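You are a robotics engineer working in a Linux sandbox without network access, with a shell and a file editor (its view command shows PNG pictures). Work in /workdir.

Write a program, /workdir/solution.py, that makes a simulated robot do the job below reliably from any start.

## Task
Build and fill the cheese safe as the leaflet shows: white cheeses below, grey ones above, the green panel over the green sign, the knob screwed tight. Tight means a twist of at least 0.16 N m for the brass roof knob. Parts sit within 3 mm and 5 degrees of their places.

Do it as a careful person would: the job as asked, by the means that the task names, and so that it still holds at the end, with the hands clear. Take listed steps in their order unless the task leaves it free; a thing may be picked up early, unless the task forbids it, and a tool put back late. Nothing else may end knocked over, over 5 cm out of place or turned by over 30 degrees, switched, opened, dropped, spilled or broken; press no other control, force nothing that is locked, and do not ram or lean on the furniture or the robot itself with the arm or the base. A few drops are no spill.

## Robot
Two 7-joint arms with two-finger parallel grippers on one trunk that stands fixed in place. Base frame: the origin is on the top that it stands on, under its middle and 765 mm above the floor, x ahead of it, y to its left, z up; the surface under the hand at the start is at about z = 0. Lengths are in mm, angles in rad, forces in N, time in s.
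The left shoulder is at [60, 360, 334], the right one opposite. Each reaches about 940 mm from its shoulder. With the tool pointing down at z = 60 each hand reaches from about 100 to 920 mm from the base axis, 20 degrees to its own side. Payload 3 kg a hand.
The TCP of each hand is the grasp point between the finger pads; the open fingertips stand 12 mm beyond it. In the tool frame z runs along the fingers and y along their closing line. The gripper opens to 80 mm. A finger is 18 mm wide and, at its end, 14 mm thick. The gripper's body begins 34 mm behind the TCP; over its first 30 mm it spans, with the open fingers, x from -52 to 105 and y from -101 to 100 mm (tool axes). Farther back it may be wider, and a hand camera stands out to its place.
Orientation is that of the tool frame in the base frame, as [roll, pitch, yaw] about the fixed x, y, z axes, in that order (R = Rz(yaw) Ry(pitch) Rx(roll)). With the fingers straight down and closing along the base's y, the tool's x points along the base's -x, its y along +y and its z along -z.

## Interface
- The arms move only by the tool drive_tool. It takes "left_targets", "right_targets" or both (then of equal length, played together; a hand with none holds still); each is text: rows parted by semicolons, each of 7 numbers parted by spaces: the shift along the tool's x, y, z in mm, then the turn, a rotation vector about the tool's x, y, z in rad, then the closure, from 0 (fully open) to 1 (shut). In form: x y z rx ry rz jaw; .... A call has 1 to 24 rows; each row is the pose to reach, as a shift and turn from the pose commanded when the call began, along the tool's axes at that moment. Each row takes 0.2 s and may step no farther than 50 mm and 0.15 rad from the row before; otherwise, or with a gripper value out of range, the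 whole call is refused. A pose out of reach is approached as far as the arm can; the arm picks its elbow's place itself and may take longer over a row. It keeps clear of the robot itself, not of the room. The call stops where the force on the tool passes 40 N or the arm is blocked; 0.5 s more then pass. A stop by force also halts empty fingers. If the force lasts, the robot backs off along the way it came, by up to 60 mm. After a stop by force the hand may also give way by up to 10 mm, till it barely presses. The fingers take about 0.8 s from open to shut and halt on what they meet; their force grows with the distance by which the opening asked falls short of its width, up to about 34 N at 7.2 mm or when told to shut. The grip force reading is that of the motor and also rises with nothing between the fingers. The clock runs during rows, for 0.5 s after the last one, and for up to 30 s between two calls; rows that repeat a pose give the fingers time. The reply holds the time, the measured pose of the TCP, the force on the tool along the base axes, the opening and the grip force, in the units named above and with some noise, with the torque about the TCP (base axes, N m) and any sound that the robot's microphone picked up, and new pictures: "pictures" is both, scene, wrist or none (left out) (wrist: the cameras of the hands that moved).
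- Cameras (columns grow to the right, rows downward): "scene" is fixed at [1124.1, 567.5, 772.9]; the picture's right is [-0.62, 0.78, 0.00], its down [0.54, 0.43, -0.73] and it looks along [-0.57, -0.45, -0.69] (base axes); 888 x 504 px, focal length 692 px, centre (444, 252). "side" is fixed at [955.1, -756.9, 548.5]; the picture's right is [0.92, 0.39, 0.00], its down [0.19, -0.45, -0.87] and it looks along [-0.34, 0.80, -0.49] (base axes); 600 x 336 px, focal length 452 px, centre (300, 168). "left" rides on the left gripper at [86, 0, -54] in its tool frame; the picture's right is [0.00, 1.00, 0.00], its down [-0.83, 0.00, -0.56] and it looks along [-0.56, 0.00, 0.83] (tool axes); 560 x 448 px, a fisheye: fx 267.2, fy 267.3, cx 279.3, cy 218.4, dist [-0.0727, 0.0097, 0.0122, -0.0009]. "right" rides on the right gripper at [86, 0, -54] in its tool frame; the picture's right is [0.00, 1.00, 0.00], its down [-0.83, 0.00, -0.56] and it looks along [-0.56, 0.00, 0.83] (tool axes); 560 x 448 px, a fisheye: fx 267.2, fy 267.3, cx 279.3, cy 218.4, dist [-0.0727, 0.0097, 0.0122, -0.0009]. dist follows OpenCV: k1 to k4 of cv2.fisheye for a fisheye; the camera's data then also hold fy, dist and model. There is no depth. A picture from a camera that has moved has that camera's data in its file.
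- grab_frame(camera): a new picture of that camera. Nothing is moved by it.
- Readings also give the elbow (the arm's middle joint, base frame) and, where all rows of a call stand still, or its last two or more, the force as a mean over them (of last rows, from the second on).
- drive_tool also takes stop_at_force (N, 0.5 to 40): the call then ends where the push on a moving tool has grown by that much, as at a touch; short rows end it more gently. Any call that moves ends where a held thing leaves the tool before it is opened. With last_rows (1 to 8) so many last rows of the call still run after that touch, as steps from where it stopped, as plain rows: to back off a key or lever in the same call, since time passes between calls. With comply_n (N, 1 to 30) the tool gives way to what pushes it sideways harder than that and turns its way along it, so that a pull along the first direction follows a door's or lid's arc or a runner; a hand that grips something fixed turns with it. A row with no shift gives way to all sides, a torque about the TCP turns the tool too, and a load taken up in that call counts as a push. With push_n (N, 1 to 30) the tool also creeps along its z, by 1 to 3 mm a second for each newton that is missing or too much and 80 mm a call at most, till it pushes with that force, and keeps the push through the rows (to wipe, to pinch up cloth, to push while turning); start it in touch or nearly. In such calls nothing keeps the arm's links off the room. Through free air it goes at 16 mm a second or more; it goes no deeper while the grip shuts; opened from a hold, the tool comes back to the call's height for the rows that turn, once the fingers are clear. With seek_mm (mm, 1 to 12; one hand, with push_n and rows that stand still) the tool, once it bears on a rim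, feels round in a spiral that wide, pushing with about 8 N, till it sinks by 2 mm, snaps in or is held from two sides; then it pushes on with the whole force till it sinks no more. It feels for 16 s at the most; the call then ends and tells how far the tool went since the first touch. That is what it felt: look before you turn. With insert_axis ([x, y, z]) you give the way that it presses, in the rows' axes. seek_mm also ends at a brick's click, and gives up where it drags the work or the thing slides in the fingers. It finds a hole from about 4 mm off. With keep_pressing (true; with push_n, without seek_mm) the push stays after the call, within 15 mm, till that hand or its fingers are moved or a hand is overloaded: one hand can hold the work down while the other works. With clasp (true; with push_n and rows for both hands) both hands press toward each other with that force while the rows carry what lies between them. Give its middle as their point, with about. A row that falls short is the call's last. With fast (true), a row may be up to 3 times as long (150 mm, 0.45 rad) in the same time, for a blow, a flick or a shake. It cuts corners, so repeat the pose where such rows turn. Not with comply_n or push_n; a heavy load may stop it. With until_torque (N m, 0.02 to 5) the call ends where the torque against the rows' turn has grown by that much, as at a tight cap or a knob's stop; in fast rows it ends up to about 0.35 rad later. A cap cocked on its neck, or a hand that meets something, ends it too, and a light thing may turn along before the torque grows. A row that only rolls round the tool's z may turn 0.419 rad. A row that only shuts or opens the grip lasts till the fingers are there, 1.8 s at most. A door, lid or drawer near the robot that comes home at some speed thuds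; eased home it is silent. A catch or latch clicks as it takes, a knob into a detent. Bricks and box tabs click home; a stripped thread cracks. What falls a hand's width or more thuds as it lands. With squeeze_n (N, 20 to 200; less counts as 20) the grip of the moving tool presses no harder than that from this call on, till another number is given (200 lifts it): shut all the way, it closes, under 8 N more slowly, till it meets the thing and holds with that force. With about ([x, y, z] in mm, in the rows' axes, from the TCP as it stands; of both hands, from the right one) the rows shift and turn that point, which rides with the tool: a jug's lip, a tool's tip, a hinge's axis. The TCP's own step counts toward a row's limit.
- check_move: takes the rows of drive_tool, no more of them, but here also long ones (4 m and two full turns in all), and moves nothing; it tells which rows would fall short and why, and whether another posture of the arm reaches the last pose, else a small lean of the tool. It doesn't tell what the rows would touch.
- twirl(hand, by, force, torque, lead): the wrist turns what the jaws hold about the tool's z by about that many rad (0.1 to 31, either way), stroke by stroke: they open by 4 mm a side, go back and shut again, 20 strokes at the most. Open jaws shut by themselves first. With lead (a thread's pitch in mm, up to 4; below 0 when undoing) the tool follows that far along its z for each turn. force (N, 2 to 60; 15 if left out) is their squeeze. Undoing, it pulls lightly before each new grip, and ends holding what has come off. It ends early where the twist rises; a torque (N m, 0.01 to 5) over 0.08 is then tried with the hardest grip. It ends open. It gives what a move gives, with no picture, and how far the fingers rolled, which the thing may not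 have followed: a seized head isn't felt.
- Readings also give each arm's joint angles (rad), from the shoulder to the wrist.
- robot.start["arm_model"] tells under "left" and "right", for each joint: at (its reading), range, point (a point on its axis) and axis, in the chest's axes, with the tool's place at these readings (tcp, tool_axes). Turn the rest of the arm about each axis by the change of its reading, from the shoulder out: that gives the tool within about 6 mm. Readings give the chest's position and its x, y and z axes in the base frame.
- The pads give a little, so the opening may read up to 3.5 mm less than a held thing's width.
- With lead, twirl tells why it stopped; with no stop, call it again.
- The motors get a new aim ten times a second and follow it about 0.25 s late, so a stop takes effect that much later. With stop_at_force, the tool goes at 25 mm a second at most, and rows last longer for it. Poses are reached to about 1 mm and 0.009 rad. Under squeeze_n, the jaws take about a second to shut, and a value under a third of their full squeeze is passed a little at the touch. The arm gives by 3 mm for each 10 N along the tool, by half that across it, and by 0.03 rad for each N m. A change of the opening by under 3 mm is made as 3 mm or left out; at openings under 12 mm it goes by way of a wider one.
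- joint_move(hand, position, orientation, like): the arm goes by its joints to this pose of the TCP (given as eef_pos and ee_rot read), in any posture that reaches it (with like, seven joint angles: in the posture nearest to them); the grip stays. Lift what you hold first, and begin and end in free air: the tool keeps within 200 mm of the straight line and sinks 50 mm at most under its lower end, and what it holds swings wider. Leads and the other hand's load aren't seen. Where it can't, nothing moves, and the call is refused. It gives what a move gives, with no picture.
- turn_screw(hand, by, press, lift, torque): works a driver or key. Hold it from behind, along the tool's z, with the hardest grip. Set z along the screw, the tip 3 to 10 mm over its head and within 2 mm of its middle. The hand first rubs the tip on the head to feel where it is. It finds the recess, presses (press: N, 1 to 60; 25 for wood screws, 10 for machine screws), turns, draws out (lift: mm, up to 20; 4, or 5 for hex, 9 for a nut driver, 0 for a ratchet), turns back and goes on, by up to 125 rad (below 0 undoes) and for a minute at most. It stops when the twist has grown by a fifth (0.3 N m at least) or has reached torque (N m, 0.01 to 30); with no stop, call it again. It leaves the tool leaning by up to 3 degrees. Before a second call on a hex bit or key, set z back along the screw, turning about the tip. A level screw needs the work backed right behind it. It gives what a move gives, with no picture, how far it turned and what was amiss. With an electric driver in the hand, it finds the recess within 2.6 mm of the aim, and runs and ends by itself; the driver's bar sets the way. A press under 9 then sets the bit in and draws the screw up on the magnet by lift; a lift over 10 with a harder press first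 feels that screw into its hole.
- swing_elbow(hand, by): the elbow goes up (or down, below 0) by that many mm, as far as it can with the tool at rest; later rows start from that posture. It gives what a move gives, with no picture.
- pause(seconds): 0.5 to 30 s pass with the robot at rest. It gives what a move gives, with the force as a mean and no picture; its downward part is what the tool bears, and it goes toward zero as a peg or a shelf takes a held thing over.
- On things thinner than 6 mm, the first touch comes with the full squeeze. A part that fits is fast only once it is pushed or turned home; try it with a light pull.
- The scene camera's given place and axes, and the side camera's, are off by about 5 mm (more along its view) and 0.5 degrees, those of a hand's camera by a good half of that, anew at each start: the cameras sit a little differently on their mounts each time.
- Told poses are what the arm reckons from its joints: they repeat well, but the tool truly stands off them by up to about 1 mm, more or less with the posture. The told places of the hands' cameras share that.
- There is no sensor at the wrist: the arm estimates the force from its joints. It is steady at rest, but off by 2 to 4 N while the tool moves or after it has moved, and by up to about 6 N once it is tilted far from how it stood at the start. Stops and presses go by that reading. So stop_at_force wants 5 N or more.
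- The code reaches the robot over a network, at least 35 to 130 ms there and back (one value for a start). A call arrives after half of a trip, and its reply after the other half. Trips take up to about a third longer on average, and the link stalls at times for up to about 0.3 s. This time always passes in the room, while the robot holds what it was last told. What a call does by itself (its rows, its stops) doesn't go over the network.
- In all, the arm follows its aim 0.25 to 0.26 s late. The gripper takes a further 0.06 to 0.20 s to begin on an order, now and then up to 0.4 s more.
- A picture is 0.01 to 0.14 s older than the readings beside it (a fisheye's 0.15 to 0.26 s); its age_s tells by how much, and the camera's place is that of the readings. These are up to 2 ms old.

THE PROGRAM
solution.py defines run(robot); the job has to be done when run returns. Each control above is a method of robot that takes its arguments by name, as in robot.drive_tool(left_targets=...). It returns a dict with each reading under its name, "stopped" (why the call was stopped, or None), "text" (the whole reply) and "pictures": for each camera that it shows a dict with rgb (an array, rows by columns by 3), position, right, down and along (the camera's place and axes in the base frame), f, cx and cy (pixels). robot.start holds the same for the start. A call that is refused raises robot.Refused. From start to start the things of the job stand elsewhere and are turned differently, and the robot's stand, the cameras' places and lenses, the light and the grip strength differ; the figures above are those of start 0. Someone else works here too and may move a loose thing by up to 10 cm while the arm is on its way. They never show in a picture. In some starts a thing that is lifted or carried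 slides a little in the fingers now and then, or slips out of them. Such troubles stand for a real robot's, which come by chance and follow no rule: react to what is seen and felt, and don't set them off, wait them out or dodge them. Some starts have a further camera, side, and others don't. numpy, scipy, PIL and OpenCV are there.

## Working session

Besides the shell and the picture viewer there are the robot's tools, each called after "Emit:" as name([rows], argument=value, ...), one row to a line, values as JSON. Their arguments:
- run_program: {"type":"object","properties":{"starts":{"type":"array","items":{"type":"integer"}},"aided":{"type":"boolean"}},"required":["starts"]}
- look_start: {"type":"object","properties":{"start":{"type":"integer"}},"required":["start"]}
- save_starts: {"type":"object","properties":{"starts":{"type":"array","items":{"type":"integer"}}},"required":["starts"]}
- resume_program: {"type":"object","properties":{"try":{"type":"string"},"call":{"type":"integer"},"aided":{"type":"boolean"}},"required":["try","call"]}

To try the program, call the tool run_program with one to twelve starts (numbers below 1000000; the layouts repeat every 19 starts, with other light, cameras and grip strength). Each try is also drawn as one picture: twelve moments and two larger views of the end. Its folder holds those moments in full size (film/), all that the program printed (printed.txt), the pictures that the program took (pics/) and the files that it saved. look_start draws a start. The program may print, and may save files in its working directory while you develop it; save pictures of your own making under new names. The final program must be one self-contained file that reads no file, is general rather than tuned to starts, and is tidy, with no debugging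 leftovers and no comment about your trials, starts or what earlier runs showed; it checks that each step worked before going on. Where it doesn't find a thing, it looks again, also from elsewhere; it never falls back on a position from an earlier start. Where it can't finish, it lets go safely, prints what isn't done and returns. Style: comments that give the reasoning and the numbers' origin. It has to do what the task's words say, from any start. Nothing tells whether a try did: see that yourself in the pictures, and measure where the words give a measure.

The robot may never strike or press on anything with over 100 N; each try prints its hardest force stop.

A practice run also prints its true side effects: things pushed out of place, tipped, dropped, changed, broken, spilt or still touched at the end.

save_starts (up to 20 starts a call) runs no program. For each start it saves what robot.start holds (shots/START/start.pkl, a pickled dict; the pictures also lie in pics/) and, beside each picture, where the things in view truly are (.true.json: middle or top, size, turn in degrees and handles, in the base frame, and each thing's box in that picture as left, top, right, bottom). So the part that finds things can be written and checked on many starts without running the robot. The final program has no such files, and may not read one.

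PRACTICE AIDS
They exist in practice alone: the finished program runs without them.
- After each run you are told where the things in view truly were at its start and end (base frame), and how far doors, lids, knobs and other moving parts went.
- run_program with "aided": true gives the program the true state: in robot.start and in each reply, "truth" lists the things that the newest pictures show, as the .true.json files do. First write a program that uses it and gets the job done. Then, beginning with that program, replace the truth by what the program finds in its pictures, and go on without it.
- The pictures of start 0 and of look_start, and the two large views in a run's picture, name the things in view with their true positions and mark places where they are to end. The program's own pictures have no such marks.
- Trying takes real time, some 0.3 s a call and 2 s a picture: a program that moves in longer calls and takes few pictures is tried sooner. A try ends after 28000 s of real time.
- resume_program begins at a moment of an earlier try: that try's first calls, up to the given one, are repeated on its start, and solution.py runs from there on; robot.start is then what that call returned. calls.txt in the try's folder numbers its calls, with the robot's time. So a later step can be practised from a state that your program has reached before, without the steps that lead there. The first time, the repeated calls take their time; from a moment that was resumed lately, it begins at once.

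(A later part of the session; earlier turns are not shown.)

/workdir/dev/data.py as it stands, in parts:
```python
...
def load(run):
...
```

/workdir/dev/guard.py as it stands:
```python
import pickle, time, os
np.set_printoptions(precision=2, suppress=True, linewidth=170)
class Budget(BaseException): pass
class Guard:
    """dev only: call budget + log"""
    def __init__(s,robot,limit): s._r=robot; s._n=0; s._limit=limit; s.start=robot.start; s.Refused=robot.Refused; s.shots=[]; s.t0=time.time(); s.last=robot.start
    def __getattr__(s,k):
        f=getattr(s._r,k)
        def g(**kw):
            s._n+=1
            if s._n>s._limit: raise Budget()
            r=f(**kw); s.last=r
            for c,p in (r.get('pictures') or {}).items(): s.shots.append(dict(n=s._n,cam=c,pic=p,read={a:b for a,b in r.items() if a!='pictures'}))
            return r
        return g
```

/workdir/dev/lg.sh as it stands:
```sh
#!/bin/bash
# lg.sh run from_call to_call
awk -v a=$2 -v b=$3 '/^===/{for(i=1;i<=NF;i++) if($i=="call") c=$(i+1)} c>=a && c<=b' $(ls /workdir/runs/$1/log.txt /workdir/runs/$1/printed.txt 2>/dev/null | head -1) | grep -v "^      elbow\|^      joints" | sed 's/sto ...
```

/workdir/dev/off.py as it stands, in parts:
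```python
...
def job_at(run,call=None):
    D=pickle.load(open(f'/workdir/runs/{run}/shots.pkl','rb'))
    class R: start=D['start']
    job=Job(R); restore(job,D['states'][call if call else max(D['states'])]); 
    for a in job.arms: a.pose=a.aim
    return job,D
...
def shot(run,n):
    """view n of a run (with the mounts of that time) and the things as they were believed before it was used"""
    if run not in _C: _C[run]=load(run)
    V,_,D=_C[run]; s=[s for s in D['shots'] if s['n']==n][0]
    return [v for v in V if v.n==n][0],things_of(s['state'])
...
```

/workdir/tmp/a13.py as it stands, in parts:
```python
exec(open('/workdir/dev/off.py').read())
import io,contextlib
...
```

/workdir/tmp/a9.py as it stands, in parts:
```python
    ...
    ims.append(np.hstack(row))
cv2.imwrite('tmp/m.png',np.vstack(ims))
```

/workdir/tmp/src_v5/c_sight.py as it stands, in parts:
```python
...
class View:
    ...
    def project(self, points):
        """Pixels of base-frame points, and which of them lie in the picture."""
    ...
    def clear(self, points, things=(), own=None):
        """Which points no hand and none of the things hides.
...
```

Emit:
run_program(starts=[54,57,58,59,60,62,66,70,74,88,80,83])

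```text
start 54: the program ran to its end; ended at 942 s after 352 calls; force stops 0; side effects: none; picture: runs/034_start54/film.png
truly, at the start (base frame, mm): cheese safe base middle [592.0, 46.0, 14.0], turned 108.0 degrees; goat cheese dish middle [677.0, -192.0, 26.0], turned 90.0 degrees; cheese safe shelf middle [699.0, -343.0, 48.0], turned -179.0 degrees; white goat cheese middle [684.0, 244.0, 19.0], turned 89.0 degrees; white goat cheese middle [524.0, 248.0, 19.0], turned 89.0 degrees; ash goat cheese middle [604.0, 246.0, 19.0], turned 89.0 degrees; ash goat cheese middle [287.0, 360.0, 11.0], turned 80.0 degrees; grooved corner post middle [685.0, 304.0, 66.0], turned 89.0 degrees; grooved corner post middle [605.0, 306.0, 66.0], turned 89.0 degrees; grooved corner post middle [525.0, 308.0, 66.0], turned 89.0 degrees; grooved corner post middle [445.0, 309.0, 66.0], turned 89.0 degrees; plain gauze panel middle [447.0, 413.0, 55.0], turned 89.0 degrees; plain gauze panel middle [527.0, 412.0, 55.0], turned 89.0 degrees; plain gauze panel middle [687.0, 408.0, 55.0], turned 89.0 degrees; green gauze panel middle [607.0, 410.0, 55.0], turned 89.0 degrees; cheese safe roof middle [417.0, -308.0, 36.0], turned -160.0 degrees
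truly, at the end (base frame, mm): cheese safe base middle [592.0, 46.0, 14.0], turned 108.0 degrees; goat cheese dish middle [592.0, 46.0, 41.0], turned 108.0 degrees; cheese safe shelf middle [592.0, 47.0, 63.0], turned -72.0 degrees; white goat cheese middle [601.0, 17.0, 42.0], turned 47.0 degrees; white goat cheese middle [583.0, 74.0, 42.0], turned -73.0 degrees; ash goat cheese middle [601.0, 18.0, 85.0], turned -119.0 degrees; ash goat cheese middle [582.0, 75.0, 85.0], turned -22.0 degrees; grooved corner post middle [504.0, 91.0, 66.0], turned 18.0 degrees; grooved corner post middle [637.0, 134.0, 66.0], turned 108.0 degrees; grooved corner post middle [680.0, 1.0, 66.0], turned 107.0 degrees; grooved corner post middle [547.0, -42.0, 66.0], turned 18.0 degrees; plain gauze panel middle [613.0, -21.0, 75.0], turned 18.0 degrees; plain gauze panel middle [525.0, 25.0, 75.0], turned 107.0 degrees; plain gauze panel middle [571.0, 113.0, 75.0], turned 18.0 degrees; green gauze panel middle [659.0, 67.0, 75.0], turned 108.0 degrees; cheese safe roof middle [592.0, 46.0, 144.0], turned -163.0 degrees
done 16/16 real 1624 calls 352 []

start 57: the program ran to its end; ended at 952 s after 358 calls; force stops 0; side effects: none; picture: runs/034_start57/film.png
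truly, at the start (base frame, mm): cheese safe base middle [538.0, 58.0, 14.0], turned 81.0 degrees; goat cheese dish middle [674.0, -198.0, 26.0], turned 89.0 degrees; cheese safe shelf middle [590.0, -337.0, 48.0], turned 15.0 degrees; white goat cheese middle [727.0, 245.0, 19.0], turned -154.0 degrees; white goat cheese middle [524.0, 248.0, 19.0], turned 89.0 degrees; ash goat cheese middle [604.0, 246.0, 19.0], turned 89.0 degrees; ash goat cheese middle [433.0, 206.0, 17.0], turned -44.0 degrees; grooved corner post middle [685.0, 304.0, 66.0], turned 89.0 degrees; grooved corner post middle [605.0, 306.0, 66.0], turned 89.0 degrees; grooved corner post middle [525.0, 308.0, 66.0], turned 89.0 degrees; grooved corner post middle [445.0, 310.0, 66.0], turned 89.0 degrees; plain gauze panel middle [447.0, 413.0, 55.0], turned 89.0 degrees; plain gauze panel middle [527.0, 412.0, 55.0], turned 89.0 degrees; plain gauze panel middle [687.0, 408.0, 55.0], turned 89.0 degrees; green gauze panel middle [607.0, 410.0, 55.0], turned 89.0 degrees; cheese safe roof middle [380.0, -273.0, 35.0], turned -4.0 degrees
truly, at the end (base frame, mm): cheese safe base middle [538.0, 58.0, 14.0], turned 81.0 degrees; goat cheese dish middle [538.0, 58.0, 41.0], turned 81.0 degrees; cheese safe shelf middle [538.0, 58.0, 63.0], turned 81.0 degrees; white goat cheese middle [533.0, 29.0, 42.0], turned 136.0 degrees; white goat cheese middle [543.0, 87.0, 42.0], turned -101.0 degrees; ash goat cheese middle [543.0, 87.0, 85.0], turned -146.0 degrees; ash goat cheese middle [534.0, 29.0, 85.0], turned -26.0 degrees; grooved corner post middle [618.0, 116.0, 66.0], turned 80.0 degrees; grooved corner post middle [596.0, -23.0, 66.0], turned 80.0 degrees; grooved corner post middle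 [480.0, 138.0, 66.0], turned 80.0 degrees; grooved corner post middle [457.0, 0.0, 66.0], turned 81.0 degrees; plain gauze panel middle [526.0, -12.0, 75.0], turned -9.0 degrees; plain gauze panel middle [469.0, 70.0, 75.0], turned 80.0 degrees; plain gauze panel middle [550.0, 127.0, 75.0], turned -10.0 degrees; green gauze panel middle [607.0, 46.0, 75.0], turned 80.0 degrees; cheese safe roof middle [537.0, 57.0, 144.0], turned -9.0 degrees
done 16/16 real 1603 calls 358 []

start 58: the program ran to its end; ended at 921 s after 348 calls; force stops 0; side effects: none; picture: runs/034_start58/film.png
truly, at the start (base frame, mm): cheese safe base middle [492.0, 5.0, 14.0], turned 86.0 degrees; goat cheese dish middle [674.0, -198.0, 26.0], turned 89.0 degrees; cheese safe shelf middle [653.0, -337.0, 48.0], turned 89.0 degrees; white goat cheese middle [697.0, 249.0, 19.0], turned 92.0 degrees; white goat cheese middle [537.0, 244.0, 19.0], turned 92.0 degrees; ash goat cheese middle [617.0, 247.0, 19.0], turned 92.0 degrees; ash goat cheese middle [292.0, 391.0, 11.0], turned 98.0 degrees; grooved corner post middle [695.0, 309.0, 66.0], turned 92.0 degrees; grooved corner post middle [615.0, 307.0, 66.0], turned 92.0 degrees; grooved corner post middle [535.0, 304.0, 66.0], turned 92.0 degrees; grooved corner post middle [456.0, 302.0, 66.0], turned 92.0 degrees; plain gauze panel middle [452.0, 406.0, 55.0], turned 92.0 degrees; plain gauze panel middle [532.0, 408.0, 55.0], turned 92.0 degrees; plain gauze panel middle [692.0, 413.0, 55.0], turned 92.0 degrees; green gauze panel middle [612.0, 411.0, 55.0], turned 92.0 degrees; cheese safe roof middle [471.0, -344.0, 36.0], turned 76.0 degrees
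truly, at the end (base frame, mm): cheese safe base middle [492.0, 5.0, 14.0], turned 86.0 degrees; goat cheese dish middle [492.0, 5.0, 41.0], turned 85.0 degrees; cheese safe shelf middle [492.0, 5.0, 63.0], turned 85.0 degrees; white goat cheese middle [494.0, 34.0, 42.0], turned -108.0 degrees; white goat cheese middle [488.0, -24.0, 42.0], turned 87.0 degrees; ash goat cheese middle [489.0, -25.0, 85.0], turned 72.0 degrees; ash goat cheese middle [494.0, 36.0, 85.0], turned -26.0 degrees; grooved corner post middle [427.0, 80.0, 66.0], turned 85.0 degrees; grooved corner post middle [567.0, 69.0, 66.0], turned 85.0 degrees; grooved corner post middle [556.0, -71.0, 66.0], turned 85.0 degrees; grooved corner post middle [416.0, -60.0, 66.0], turned 85.0 degrees; plain gauze panel middle [485.0, -65.0, 75.0], turned -5.0 degrees; plain gauze panel middle [422.0, 11.0, 75.0], turned 85.0 degrees; plain gauze panel middle [498.0, 75.0, 75.0], turned -5.0 degrees; green gauze panel middle [561.0, -1.0, 75.0], turned 85.0 degrees; cheese safe roof middle [491.0, 5.0, 144.0], turned 85.0 degrees
done 16/16 real 1569 calls 348 []

start 59: the program ran to its end; ended at 1021 s after 392 calls; force stops 0; side effects: none; picture: runs/034_start59/film.png
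truly, at the start (base frame, mm): cheese safe base middle [517.0, 66.0, 14.0], turned 95.0 degrees; goat cheese dish middle [674.0, -198.0, 26.0], turned 89.0 degrees; cheese safe shelf middle [653.0, -337.0, 48.0], turned 89.0 degrees; white goat cheese middle [684.0, 244.0, 19.0], turned 89.0 degrees; white goat cheese middle [524.0, 248.0, 19.0], turned 89.0 degrees; ash goat cheese middle [604.0, 246.0, 19.0], turned 89.0 degrees; ash goat cheese middle [354.0, 313.0, 11.0], turned -162.0 degrees; grooved corner post middle [685.0, 304.0, 66.0], turned 89.0 degrees; grooved corner post middle [605.0, 306.0, 66.0], turned 89.0 degrees; grooved corner post middle [525.0, 308.0, 66.0], turned 89.0 degrees; grooved corner post middle [445.0, 309.0, 66.0], turned 89.0 degrees; plain gauze panel middle [447.0, 413.0, 55.0], turned 89.0 degrees; plain gauze panel middle [527.0, 412.0, 55.0], turned 89.0 degrees; plain gauze panel middle [687.0, 408.0, 55.0], turned 89.0 degrees; green gauze panel middle [607.0, 410.0, 55.0], turned 89.0 degrees; cheese safe roof middle [436.0, -278.0, 36.0], turned 84.0 degrees
truly, at the end (base frame, mm): cheese safe base middle [517.0, 66.0, 14.0], turned 95.0 degrees; goat cheese dish middle [518.0, 67.0, 41.0], turned 95.0 degrees; cheese safe shelf middle [517.0, 67.0, 63.0], turned 96.0 degrees; white goat cheese middle [520.0, 37.0, 42.0], turned 64.0 degrees; white goat cheese middle [515.0, 96.0, 42.0], turned -86.0 degrees; ash goat cheese middle [520.0, 37.0, 85.0], turned 79.0 degrees; ash goat cheese middle [514.0, 97.0, 85.0], turned 114.0 degrees; grooved corner post middle [454.0, -10.0, 66.0], turned 95.0 degrees; grooved corner post middle [441.0, 130.0, 66.0], turned 95.0 degrees; grooved corner post middle [581.0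, 143.0, 66.0], turned 95.0 degrees; grooved corner post middle [594.0, 3.0, 66.0], turned 95.0 degrees; plain gauze panel middle [523.0, -3.0, 75.0], turned 5.0 degrees; plain gauze panel middle [447.0, 60.0, 75.0], turned 95.0 degrees; plain gauze panel middle [511.0, 136.0, 75.0], turned 5.0 degrees; green gauze panel middle [587.0, 72.0, 75.0], turned 95.0 degrees; cheese safe roof middle [516.0, 66.0, 144.0], turned 95.0 degrees
done 16/16 real 1816 calls 392 []

start 60: the program ran to its end; ended at 984 s after 364 calls; force stops 0; side effects: none; picture: runs/034_start60/film.png
truly, at the start (base frame, mm): cheese safe base middle [497.0, -5.0, 14.0], turned 94.0 degrees; goat cheese dish middle [624.0, -198.0, 26.0], turned 89.0 degrees; cheese safe shelf middle [603.0, -337.0, 48.0], turned 89.0 degrees; white goat cheese middle [634.0, 245.0, 19.0], turned 89.0 degrees; white goat cheese middle [487.0, 250.0, 19.0], turned 103.0 degrees; ash goat cheese middle [554.0, 246.0, 19.0], turned 89.0 degrees; ash goat cheese middle [247.0, 400.0, 11.0], turned -89.0 degrees; grooved corner post middle [635.0, 304.0, 66.0], turned 89.0 degrees; grooved corner post middle [555.0, 306.0, 66.0], turned 89.0 degrees; grooved corner post middle [475.0, 308.0, 66.0], turned 89.0 degrees; grooved corner post middle [395.0, 310.0, 66.0], turned 89.0 degrees; plain gauze panel middle [397.0, 413.0, 55.0], turned 89.0 degrees; plain gauze panel middle [477.0, 412.0, 55.0], turned 89.0 degrees; plain gauze panel middle [637.0, 408.0, 55.0], turned 89.0 degrees; green gauze panel middle [557.0, 410.0, 55.0], turned 89.0 degrees; cheese safe roof middle [434.0, -300.0, 36.0], turned 89.0 degrees
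truly, at the end (base frame, mm): cheese safe base middle [497.0, -5.0, 14.0], turned 94.0 degrees; goat cheese dish middle [498.0, -4.0, 41.0], turned 94.0 degrees; cheese safe shelf middle [498.0, -5.0, 63.0], turned 95.0 degrees; white goat cheese middle [499.0, -35.0, 42.0], turned 64.0 degrees; white goat cheese middle [496.0, 25.0, 42.0], turned -117.0 degrees; ash goat cheese middle [500.0, -34.0, 85.0], turned 93.0 degrees; ash goat cheese middle [496.0, 25.0, 85.0], turned -69.0 degrees; grooved corner post middle [422.0, 60.0, 66.0], turned 94.0 degrees; grooved corner post middle [562.0, 71.0, 66.0], turned 94.0 degrees; grooved corner post middle [572.0, -69.0, 66.0], turned 94.0 degrees; grooved corner post middle [433.0, -80.0, 66.0], turned 94.0 degrees; plain gauze panel middle [502.0, -75.0, 75.0], turned 4.0 degrees; plain gauze panel middle [427.0, -10.0, 75.0], turned 94.0 degrees; plain gauze panel middle [492.0, 65.0, 75.0], turned 4.0 degrees; green gauze panel middle [567.0, 0.0, 75.0], turned 94.0 degrees; cheese safe roof middle [497.0, -5.0, 144.0], turned 94.0 degrees
done 16/16 real 1682 calls 364 []

start 62: the program ran to its end; ended at 1002 s after 386 calls; force stops 0; side effects: none; picture: runs/034_start62/film.png
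truly, at the start (base frame, mm): cheese safe base middle [539.0, 36.0, 14.0], turned 67.0 degrees; goat cheese dish middle [624.0, -198.0, 26.0], turned 89.0 degrees; cheese safe shelf middle [603.0, -337.0, 48.0], turned 89.0 degrees; white goat cheese middle [640.0, 245.0, 19.0], turned 90.0 degrees; white goat cheese middle [480.0, 244.0, 19.0], turned 90.0 degrees; ash goat cheese middle [580.0, 244.0, 19.0], turned -156.0 degrees; ash goat cheese middle [358.0, 224.0, 19.0], turned 65.0 degrees; grooved corner post middle [639.0, 305.0, 66.0], turned 90.0 degrees; grooved corner post middle [559.0, 304.0, 66.0], turned 90.0 degrees; grooved corner post middle [479.0, 304.0, 66.0], turned 90.0 degrees; grooved corner post middle [399.0, 303.0, 66.0], turned 90.0 degrees; plain gauze panel middle [398.0, 407.0, 55.0], turned 90.0 degrees; plain gauze panel middle [478.0, 408.0, 55.0], turned 90.0 degrees; plain gauze panel middle [638.0, 409.0, 55.0], turned 90.0 degrees; green gauze panel middle [558.0, 408.0, 55.0], turned 90.0 degrees; cheese safe roof middle [378.0, -292.0, 36.0], turned -112.0 degrees
truly, at the end (base frame, mm): cheese safe base middle [539.0, 36.0, 14.0], turned 67.0 degrees; goat cheese dish middle [539.0, 36.0, 41.0], turned 67.0 degrees; cheese safe shelf middle [539.0, 36.0, 63.0], turned 67.0 degrees; white goat cheese middle [528.0, 9.0, 42.0], turned 37.0 degrees; white goat cheese middle [552.0, 63.0, 42.0], turned -113.0 degrees; ash goat cheese middle [552.0, 64.0, 85.0], turned -155.0 degrees; ash goat cheese middle [527.0, 9.0, 85.0], turned 12.0 degrees; grooved corner post middle [502.0, 127.0, 66.0], turned 67.0 degrees; grooved corner post middle [631.0, 72.0, 66.0], turned 66.0 degrees; grooved corner post middle [576.0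, -56.0, 66.0], turned 66.0 degrees; grooved corner post middle [447.0, -1.0, 66.0], turned 67.0 degrees; plain gauze panel middle [511.0, -28.0, 75.0], turned -23.0 degrees; plain gauze panel middle [474.0, 64.0, 75.0], turned 67.0 degrees; plain gauze panel middle [567.0, 100.0, 75.0], turned -24.0 degrees; green gauze panel middle [603.0, 8.0, 75.0], turned 67.0 degrees; cheese safe roof middle [539.0, 35.0, 144.0], turned -114.0 degrees
done 16/16 real 1726 calls 386 ['the grey cheese slipped out of the fingers@138']

start 66: the program ran to its end; ended at 734 s after 326 calls; force stops 0; side effects: none; picture: runs/034_start66/film.png
truly, at the start (base frame, mm): cheese safe base middle [517.0, -12.0, 14.0], turned 87.0 degrees; goat cheese dish middle [624.0, -198.0, 26.0], turned 89.0 degrees; cheese safe shelf middle [603.0, -337.0, 48.0], turned 89.0 degrees; white goat cheese middle [612.0, 241.0, 19.0], turned 82.0 degrees; white goat cheese middle [474.0, 248.0, 19.0], turned 89.0 degrees; ash goat cheese middle [554.0, 246.0, 19.0], turned 89.0 degrees; ash goat cheese middle [353.0, 207.0, 17.0], turned 153.0 degrees; grooved corner post middle [635.0, 304.0, 66.0], turned 89.0 degrees; grooved corner post middle [555.0, 306.0, 66.0], turned 89.0 degrees; grooved corner post middle [475.0, 308.0, 66.0], turned 89.0 degrees; grooved corner post middle [395.0, 310.0, 66.0], turned 89.0 degrees; plain gauze panel middle [397.0, 413.0, 55.0], turned 89.0 degrees; plain gauze panel middle [477.0, 412.0, 55.0], turned 89.0 degrees; plain gauze panel middle [637.0, 408.0, 55.0], turned 89.0 degrees; green gauze panel middle [557.0, 410.0, 55.0], turned 89.0 degrees; cheese safe roof middle [337.0, -330.0, 33.0], turned -156.0 degrees
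truly, at the end (base frame, mm): cheese safe base middle [517.0, -12.0, 14.0], turned 87.0 degrees; goat cheese dish middle [517.0, -12.0, 41.0], turned 87.0 degrees; cheese safe shelf middle [517.0, -11.0, 63.0], turned 87.0 degrees; white goat cheese middle [515.0, -42.0, 42.0], turned 35.0 degrees; white goat cheese middle [518.0, 19.0, 42.0], turned -4.0 degrees; ash goat cheese middle [514.0, 122.0, 20.0], turned 81.0 degrees; ash goat cheese middle [515.0, -42.0, 85.0], turned 178.0 degrees; grooved corner post middle [635.0, 305.0, 66.0], turned 89.0 degrees; grooved corner post middle [555.0, 306.0, 66.0], turned 89.0 degrees; grooved corner post middle [475.0, 308.0, 66.0], turned 89.0 degrees; grooved corner post middle [395.0, 310.0, 66.0], turned 89.0 degrees; plain gauze panel middle [397.0, 414.0, 55.0], turned 89.0 degrees; plain gauze panel middle [477.0, 412.0, 55.0], turned 89.0 degrees; plain gauze panel middle [637.0, 408.0, 55.0], turned 89.0 degrees; green gauze panel middle [557.0, 410.0, 55.0], turned 89.0 degrees; cheese safe roof middle [337.0, -330.0, 33.0], turned -156.0 degrees
done 5/16 real 1040 calls 326 ['the white cheese slipped out of the fingers@73', 'the grey cheese slipped out of the fingers@151', 'the grey cheese is not where it was@174', 'the fingers did not close on the grey cheese@199', 'the grey cheese is not where it was@217', 'the fingers did not close on the grey cheese@244', 'no grey cheese can be reached@261', 'no grey cheese can be reached@275', 'no grey cheese can be reached@291', 'the grey cheese is not where it was@310', 'no grey cheese can be re

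start 70: the program ran to its end; ended at 990 s after 367 calls; force stops 0; side effects: none; picture: runs/034_start70/film.png
truly, at the start (base frame, mm): cheese safe base middle [587.0, 67.0, 14.0], turned 75.0 degrees; goat cheese dish middle [674.0, -198.0, 26.0], turned 89.0 degrees; cheese safe shelf middle [653.0, -337.0, 48.0], turned 89.0 degrees; white goat cheese middle [684.0, 245.0, 19.0], turned 89.0 degrees; white goat cheese middle [511.0, 250.0, 19.0], turned 143.0 degrees; ash goat cheese middle [604.0, 246.0, 19.0], turned 89.0 degrees; ash goat cheese middle [333.0, 313.0, 11.0], turned 33.0 degrees; grooved corner post middle [685.0, 304.0, 66.0], turned 89.0 degrees; grooved corner post middle [605.0, 306.0, 66.0], turned 89.0 degrees; grooved corner post middle [525.0, 308.0, 66.0], turned 89.0 degrees; grooved corner post middle [445.0, 310.0, 66.0], turned 89.0 degrees; plain gauze panel middle [447.0, 413.0, 55.0], turned 89.0 degrees; plain gauze panel middle [527.0, 412.0, 55.0], turned 89.0 degrees; plain gauze panel middle [687.0, 408.0, 55.0], turned 89.0 degrees; green gauze panel middle [607.0, 410.0, 55.0], turned 89.0 degrees; cheese safe roof middle [428.0, -306.0, 36.0], turned -102.0 degrees
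truly, at the end (base frame, mm): cheese safe base middle [587.0, 67.0, 14.0], turned 75.0 degrees; goat cheese dish middle [587.0, 67.0, 41.0], turned 76.0 degrees; cheese safe shelf middle [586.0, 67.0, 63.0], turned 75.0 degrees; white goat cheese middle [579.0, 37.0, 42.0], turned 44.0 degrees; white goat cheese middle [595.0, 96.0, 42.0], turned -51.0 degrees; ash goat cheese middle [595.0, 96.0, 85.0], turned -46.0 degrees; ash goat cheese middle [579.0, 37.0, 85.0], turned 3.0 degrees; grooved corner post middle [672.0, 117.0, 66.0], turned 75.0 degrees; grooved corner post middle [636.0, -18.0, 66.0], turned 75.0 degrees; grooved corner post middle [501.0, 17.0, 66.0], turned 75.0 degrees; grooved corner post middle [537.0, 153.0, 66.0], turned 75.0 degrees; plain gauze panel middle [568.0, 0.0, 75.0], turned -15.0 degrees; plain gauze panel middle [519.0, 86.0, 75.0], turned 75.0 degrees; plain gauze panel middle [604.0, 135.0, 75.0], turned -15.0 degrees; green gauze panel middle [654.0, 49.0, 75.0], turned 75.0 degrees; cheese safe roof middle [585.0, 66.0, 144.0], turned -105.0 degrees
done 16/16 real 1661 calls 367 []

start 74: the program ran to its end; ended at 1065 s after 405 calls; force stops 0; side effects: none; picture: runs/034_start74/film.png
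truly, at the start (base frame, mm): cheese safe base middle [531.0, 28.0, 14.0], turned 114.0 degrees; goat cheese dish middle [647.0, -179.0, 26.0], turned 6.0 degrees; cheese safe shelf middle [608.0, -305.0, 48.0], turned 0.0 degrees; white goat cheese middle [684.0, 244.0, 19.0], turned 89.0 degrees; white goat cheese middle [524.0, 248.0, 19.0], turned 89.0 degrees; ash goat cheese middle [583.0, 247.0, 19.0], turned -14.0 degrees; ash goat cheese middle [351.0, 391.0, 11.0], turned -100.0 degrees; grooved corner post middle [685.0, 304.0, 66.0], turned 89.0 degrees; grooved corner post middle [605.0, 306.0, 66.0], turned 89.0 degrees; grooved corner post middle [525.0, 308.0, 66.0], turned 89.0 degrees; grooved corner post middle [445.0, 309.0, 66.0], turned 89.0 degrees; plain gauze panel middle [447.0, 413.0, 55.0], turned 89.0 degrees; plain gauze panel middle [527.0, 412.0, 55.0], turned 89.0 degrees; plain gauze panel middle [687.0, 408.0, 55.0], turned 89.0 degrees; green gauze panel middle [607.0, 410.0, 55.0], turned 89.0 degrees; cheese safe roof middle [404.0, -345.0, 34.0], turned -88.0 degrees
truly, at the end (base frame, mm): cheese safe base middle [531.0, 28.0, 14.0], turned 114.0 degrees; goat cheese dish middle [530.0, 28.0, 41.0], turned 114.0 degrees; cheese safe shelf middle [531.0, 29.0, 63.0], turned -66.0 degrees; white goat cheese middle [543.0, 0.0, 42.0], turned 52.0 degrees; white goat cheese middle [519.0, 55.0, 42.0], turned 143.0 degrees; ash goat cheese middle [543.0, 1.0, 85.0], turned -21.0 degrees; ash goat cheese middle [518.0, 56.0, 85.0], turned -151.0 degrees; grooved corner post middle [495.0, -64.0, 66.0], turned 23.0 degrees; grooved corner post middle [438.0, 64.0, 66.0], turned 24.0 degrees; grooved corner post middle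 [566.0, 120.0, 66.0], turned 114.0 degrees; grooved corner post middle [623.0, -7.0, 66.0], turned 113.0 degrees; plain gauze panel middle [559.0, -36.0, 75.0], turned 24.0 degrees; plain gauze panel middle [466.0, 0.0, 75.0], turned 114.0 degrees; plain gauze panel middle [503.0, 92.0, 75.0], turned 24.0 degrees; green gauze panel middle [595.0, 56.0, 75.0], turned 113.0 degrees; cheese safe roof middle [530.0, 28.0, 144.0], turned -67.0 degrees
done 16/16 real 1843 calls 405 ['the shelf is not where it was@101', 'the shelf slipped out of the fingers@125']

start 88: the program ran to its end; ended at 979 s after 363 calls; force stops 0; side effects: none; picture: runs/034_start88/film.png
truly, at the start (base frame, mm): cheese safe base middle [506.0, 34.0, 14.0], turned 75.0 degrees; goat cheese dish middle [685.0, -214.0, 26.0], turned 173.0 degrees; cheese safe shelf middle [653.0, -337.0, 48.0], turned 89.0 degrees; white goat cheese middle [684.0, 245.0, 19.0], turned 89.0 degrees; white goat cheese middle [524.0, 248.0, 19.0], turned 89.0 degrees; ash goat cheese middle [604.0, 246.0, 19.0], turned 89.0 degrees; ash goat cheese middle [490.0, 418.0, 19.0], turned 87.0 degrees; grooved corner post middle [685.0, 304.0, 66.0], turned 89.0 degrees; grooved corner post middle [605.0, 306.0, 66.0], turned 89.0 degrees; grooved corner post middle [525.0, 308.0, 66.0], turned 89.0 degrees; grooved corner post middle [445.0, 310.0, 66.0], turned 89.0 degrees; plain gauze panel middle [447.0, 413.0, 55.0], turned 89.0 degrees; plain gauze panel middle [527.0, 412.0, 55.0], turned 89.0 degrees; plain gauze panel middle [687.0, 408.0, 55.0], turned 89.0 degrees; green gauze panel middle [607.0, 410.0, 55.0], turned 89.0 degrees; cheese safe roof middle [411.0, -320.0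, 34.0], turned 143.0 degrees
truly, at the end (base frame, mm): cheese safe base middle [506.0, 34.0, 14.0], turned 75.0 degrees; goat cheese dish middle [505.0, 34.0, 41.0], turned -105.0 degrees; cheese safe shelf middle [505.0, 35.0, 63.0], turned 75.0 degrees; white goat cheese middle [498.0, 5.0, 42.0], turned 44.0 degrees; white goat cheese middle [513.0, 63.0, 42.0], turned -106.0 degrees; ash goat cheese middle [498.0, 6.0, 85.0], turned 74.0 degrees; ash goat cheese middle [513.0, 64.0, 85.0], turned -18.0 degrees; grooved corner post middle [455.0, 120.0, 66.0], turned 75.0 degrees; grooved corner post middle [555.0, -51.0, 66.0], turned 75.0 degrees; grooved corner post middle [591.0, 84.0, 66.0], turned 75.0 degrees; grooved corner post middle [420.0, -15.0, 66.0], turned 75.0 degrees; plain gauze panel middle [523.0, 102.0, 75.0], turned -15.0 degrees; plain gauze panel middle [488.0, -33.0, 75.0], turned -15.0 degrees; plain gauze panel middle [438.0, 52.0, 75.0], turned 75.0 degrees; green gauze panel middle [573.0, 16.0, 75.0], turned 75.0 degrees; cheese safe roof middle [505.0, 33.0, 144.0], turned 165.0 degrees
done 16/16 real 1696 calls 363 []

start 80: the program ran to its end; ended at 950 s after 354 calls; force stops 0; side effects: none; picture: runs/034_start80/film.png
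truly, at the start (base frame, mm): cheese safe base middle [641.0, 9.0, 14.0], turned 87.0 degrees; goat cheese dish middle [674.0, -198.0, 26.0], turned 89.0 degrees; cheese safe shelf middle [653.0, -337.0, 48.0], turned 89.0 degrees; white goat cheese middle [732.0, 444.0, 19.0], turned -92.0 degrees; white goat cheese middle [504.0, 241.0, 19.0], turned 101.0 degrees; ash goat cheese middle [604.0, 246.0, 19.0], turned 89.0 degrees; ash goat cheese middle [392.0, 411.0, 16.0], turned -144.0 degrees; grooved corner post middle [685.0, 304.0, 66.0], turned 89.0 degrees; grooved corner post middle [605.0, 306.0, 66.0], turned 89.0 degrees; grooved corner post middle [525.0, 308.0, 66.0], turned 89.0 degrees; grooved corner post middle [445.0, 310.0, 66.0], turned 89.0 degrees; plain gauze panel middle [447.0, 413.0, 55.0], turned 89.0 degrees; plain gauze panel middle [527.0, 412.0, 55.0], turned 89.0 degrees; plain gauze panel middle [687.0, 408.0, 55.0], turned 89.0 degrees; green gauze panel middle [607.0, 410.0, 55.0], turned 89.0 degrees; cheese safe roof middle [438.0, -299.0, 36.0], turned 6.0 degrees
truly, at the end (base frame, mm): cheese safe base middle [641.0, 9.0, 14.0], turned 87.0 degrees; goat cheese dish middle [641.0, 9.0, 41.0], turned 87.0 degrees; cheese safe shelf middle [640.0, 8.0, 63.0], turned 87.0 degrees; white goat cheese middle [639.0, -21.0, 42.0], turned 175.0 degrees; white goat cheese middle [643.0, 39.0, 42.0], turned 98.0 degrees; ash goat cheese middle [639.0, -22.0, 85.0], turned -94.0 degrees; ash goat cheese middle [642.0, 39.0, 85.0], turned -29.0 degrees; grooved corner post middle [567.0, -58.0, 66.0], turned 87.0 degrees; grooved corner post middle [574.0, 82.0, 66.0], turned 87.0 degrees; grooved corner post middle [714.0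, 75.0, 66.0], turned 86.0 degrees; grooved corner post middle [706.0, -65.0, 66.0], turned -3.0 degrees; plain gauze panel middle [636.0, -61.0, 75.0], turned -3.0 degrees; plain gauze panel middle [570.0, 13.0, 75.0], turned 87.0 degrees; plain gauze panel middle [644.0, 79.0, 75.0], turned -3.0 degrees; green gauze panel middle [711.0, 5.0, 75.0], turned 87.0 degrees; cheese safe roof middle [640.0, 8.0, 144.0], turned -4.0 degrees
done 16/16 real 1627 calls 354 []

start 83: the program ran to its end; ended at 992 s after 368 calls; force stops 0; side effects: none; picture: runs/034_start83/film.png
truly, at the start (base frame, mm): cheese safe base middle [539.0, -11.0, 14.0], turned 87.0 degrees; goat cheese dish middle [696.0, -203.0, 26.0], turned 168.0 degrees; cheese safe shelf middle [653.0, -337.0, 48.0], turned 89.0 degrees; white goat cheese middle [676.0, 242.0, 19.0], turned 88.0 degrees; white goat cheese middle [516.0, 248.0, 19.0], turned 88.0 degrees; ash goat cheese middle [596.0, 245.0, 19.0], turned 88.0 degrees; ash goat cheese middle [384.0, 388.0, 16.0], turned -128.0 degrees; grooved corner post middle [678.0, 302.0, 66.0], turned 88.0 degrees; grooved corner post middle [598.0, 305.0, 66.0], turned 88.0 degrees; grooved corner post middle [518.0, 308.0, 66.0], turned 88.0 degrees; grooved corner post middle [439.0, 311.0, 66.0], turned 88.0 degrees; plain gauze panel middle [442.0, 415.0, 55.0], turned 88.0 degrees; plain gauze panel middle [522.0, 412.0, 55.0], turned 88.0 degrees; plain gauze panel middle [682.0, 406.0, 55.0], turned 88.0 degrees; green gauze panel middle [602.0, 409.0, 55.0], turned 88.0 degrees; cheese safe roof middle [433.0, -341.0, 34.0], turned 98.0 degrees
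truly, at the end (base frame, mm): cheese safe base middle [539.0, -11.0, 14.0], turned 87.0 degrees; goat cheese dish middle [539.0, -12.0, 41.0], turned -93.0 degrees; cheese safe shelf middle [539.0, -11.0, 63.0], turned 87.0 degrees; white goat cheese middle [538.0, -41.0, 42.0], turned 55.0 degrees; white goat cheese middle [540.0, 18.0, 42.0], turned -96.0 degrees; ash goat cheese middle [537.0, -41.0, 85.0], turned 84.0 degrees; ash goat cheese middle [541.0, 19.0, 85.0], turned 3.0 degrees; grooved corner post middle [472.0, 62.0, 66.0], turned 87.0 degrees; grooved corner post middle [612.0, 55.0, 66.0], turned 87.0 degrees; grooved corner post middle [605.0, -85.0, 66.0], turned 87.0 degrees; grooved corner post middle [465.0, -77.0, 66.0], turned 87.0 degrees; plain gauze panel middle [535.0, -81.0, 75.0], turned -3.0 degrees; plain gauze panel middle [468.0, -8.0, 75.0], turned 87.0 degrees; plain gauze panel middle [542.0, 58.0, 75.0], turned -3.0 degrees; green gauze panel middle [609.0, -15.0, 75.0], turned 87.0 degrees; cheese safe roof middle [538.0, -11.0, 144.0], turned 177.0 degrees
done 16/16 real 1728 calls 368 []
```

```bash
cd /workdir && dev/lg.sh 034_start66 135 330 170 | grep -v "^ safe\|settled" | head -70; cat > tmp/a14.py <<'E'
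exec(open('/workdir/dev/off.py').read())
run='034_start66'; D=pickle.load(open(f'/workdir/runs/{run}/shots.pkl','rb')); ims=[]
for s in D['shots']:
    if 151<s['n']<200 and 'state' in s:
        v,T=shot(run,s['n']); uv,ok=v.project(np.array([[514.,122,20]]))
        if ok[0] and v.clear(np.array([[514.,122,40]]))[0]:
            u,w=uv[0].astype(int); r=int(267*60/np.linalg.norm(v.eye-[514,122,20])); im=cv2.getRectSubPix(v.rgb[...,::-1].astype(np.uint8),(2*r,2*r),(float(u),float(w)))
            im=cv2.resize(im,(256,256),interpolation=cv2.INTER_CUBIC); cv2.putText(im,str(s['n']),(4,16),0,.6,(0,255,255),2); ims.append(im)
ims=ims[:15]; ims+=[ims[0]*0]*(15-len(ims))
cv2.imwrite('tmp/m.png',np.vstack([np.hstack(ims[k:k+5]) for k in (0,5,10)]))
E
python tmp/a14.py
```

```text
=== advance grey cheese call 142 t 320 real 528
plan grey cheese for seat left [554.7 245.7 8.] yaw 0.1 tilt 0.0 hand] yaw -104.9 tilt 45.0 open 56 cost 6.7
 look 0.66 [-0.6 -0.5 -0.] [-0. 0. 0.]
 look 0.58 [-0. -0.1 -0.] [-0. -0. 0.]
 between 0.49 [-0.1 -0.2 0.] [-0.2 0.4 0.]
 grip 38.2 17.8 [-1.8 0.7 -1.6]
 held 0.69 [-0.2 0.7 0.] [0. 0. 0.] 
 stop: stopped in row 10 (left hand): the held thing left the tool; the commanded pose is now the measured one short [14.8 93.3 0.2] [28.4 -0.9 -82.4] F [-2.3 2.4 -1.2] T
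grey cheese: the grey cheese slipped out of the fingers; looking again.
=== take_stock call 151 t 341 real 562
 tried [0.41]
 found cheese [776.3 -570.7 0.] yaw -0.0 tilt 0.0 0.94
=== advance grey cheese call 170 t 373 real 608
plan grey cheese for seat right [776.3 -570.7 0.] yaw -0.0 tilt 0.0 hand 9.5] yaw 15.0 tilt 0.0 open 56 cost 3.2
 look 0.39 [0.1 -3. -0.] [-0. -0. 0.]
grey cheese: the grey cheese is not where it was; looking again.
=== take_stock call 174 t 388 real 624
=== advance grey cheese call 190 t 418 real 666
plan grey cheese for seat right [769.7 -570.2 2.6] yaw -0.0 tilt 12.6 hand .5] yaw -45.5 tilt 4.7 open 56 cost 3.0
 look 0.58 [-0.3 0.4 -0.] [0. -0.1 -0.]
 look 0.47 [0.1 -1.7 -4.4] [1.1 10.6 -0.4]
 between 0.51 [0.6 -1.1 0.] [1. -0.1 -0.]
 grip 0.0 19.4 [-0.5 -1.4 -0.3]
grey cheese: the fingers did not close on the grey cheese; looking again.
=== take_stock call 199 t 442 real 692
=== advance grey cheese call 214 t 470 real 733
plan grey cheese for seat right [761.7 -564. -4.4] yaw -1.9 tilt 23.6 hand .2] yaw 148.1 tilt 6.4 open 56 cost 5.8
 look 0.22 [-2.5 2.1 -0.] [-0.1 -0. 0.]
grey cheese: the grey cheese is not where it was; looking again.
=== take_stock call 217 t 488 real 751
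=== advance grey cheese call 235 t 520 real 790
plan grey cheese for seat right [756.1 -561.1 -4.5] yaw -2.0 tilt 24.7 hand .9] yaw -31.9 tilt 5.3 open 56 cost 13.7
 look 0.60 [-0.2 -1. 0.] [0.1 0.3 -0.]
 look 0.67 [-0.5 -2. -1.2] [-1.6 1.1 -0.]
 between 0.49 [-3. 1.7 0.1] [-0.8 1.1 -0.]
 grip 0.0 5.9 [0. -0.7 -0.3]
grey cheese: the fingers did not close on the grey cheese; looking again.
=== take_stock call 244 t 543 real 812
=== advance grey cheese call 261 t 572 real 853
grey cheese: no grey cheese can be reached; looking again.
=== take_stock call 261 t 572 real 855
=== advance grey cheese call 275 t 607 real 893
grey cheese: no grey cheese can be reached; looking again.
=== take_stock call 275 t 607 real 896
=== advance grey cheese call 291 t 642 real 937
grey cheese: no grey cheese can be reached; looking again.
=== take_stock call 291 t 642 real 940
=== advance grey cheese call 307 t 677 real 980
plan grey cheese for seat right [765.7 -578.8 -3.5] yaw -0.9 tilt 24.2 hand .] yaw 134.4 tilt 5.9 open 56 cost 5.8
 look 0.36 [1.5 2.7 -0.] [-0. -0.1 -0.]
grey cheese: the grey cheese is not where it was; looking again.
=== take_stock call 310 t 694 real 994
=== advance grey cheese call 325 t 722 real 1028
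grey cheese: no grey cheese can be reached; looking again.
done 5/16 real 1040 calls 326 ['the white cheese slipped out of the fingers@73', 'the grey cheese slipped out of the fingers@151', 'the grey cheese is not where it was@17
```

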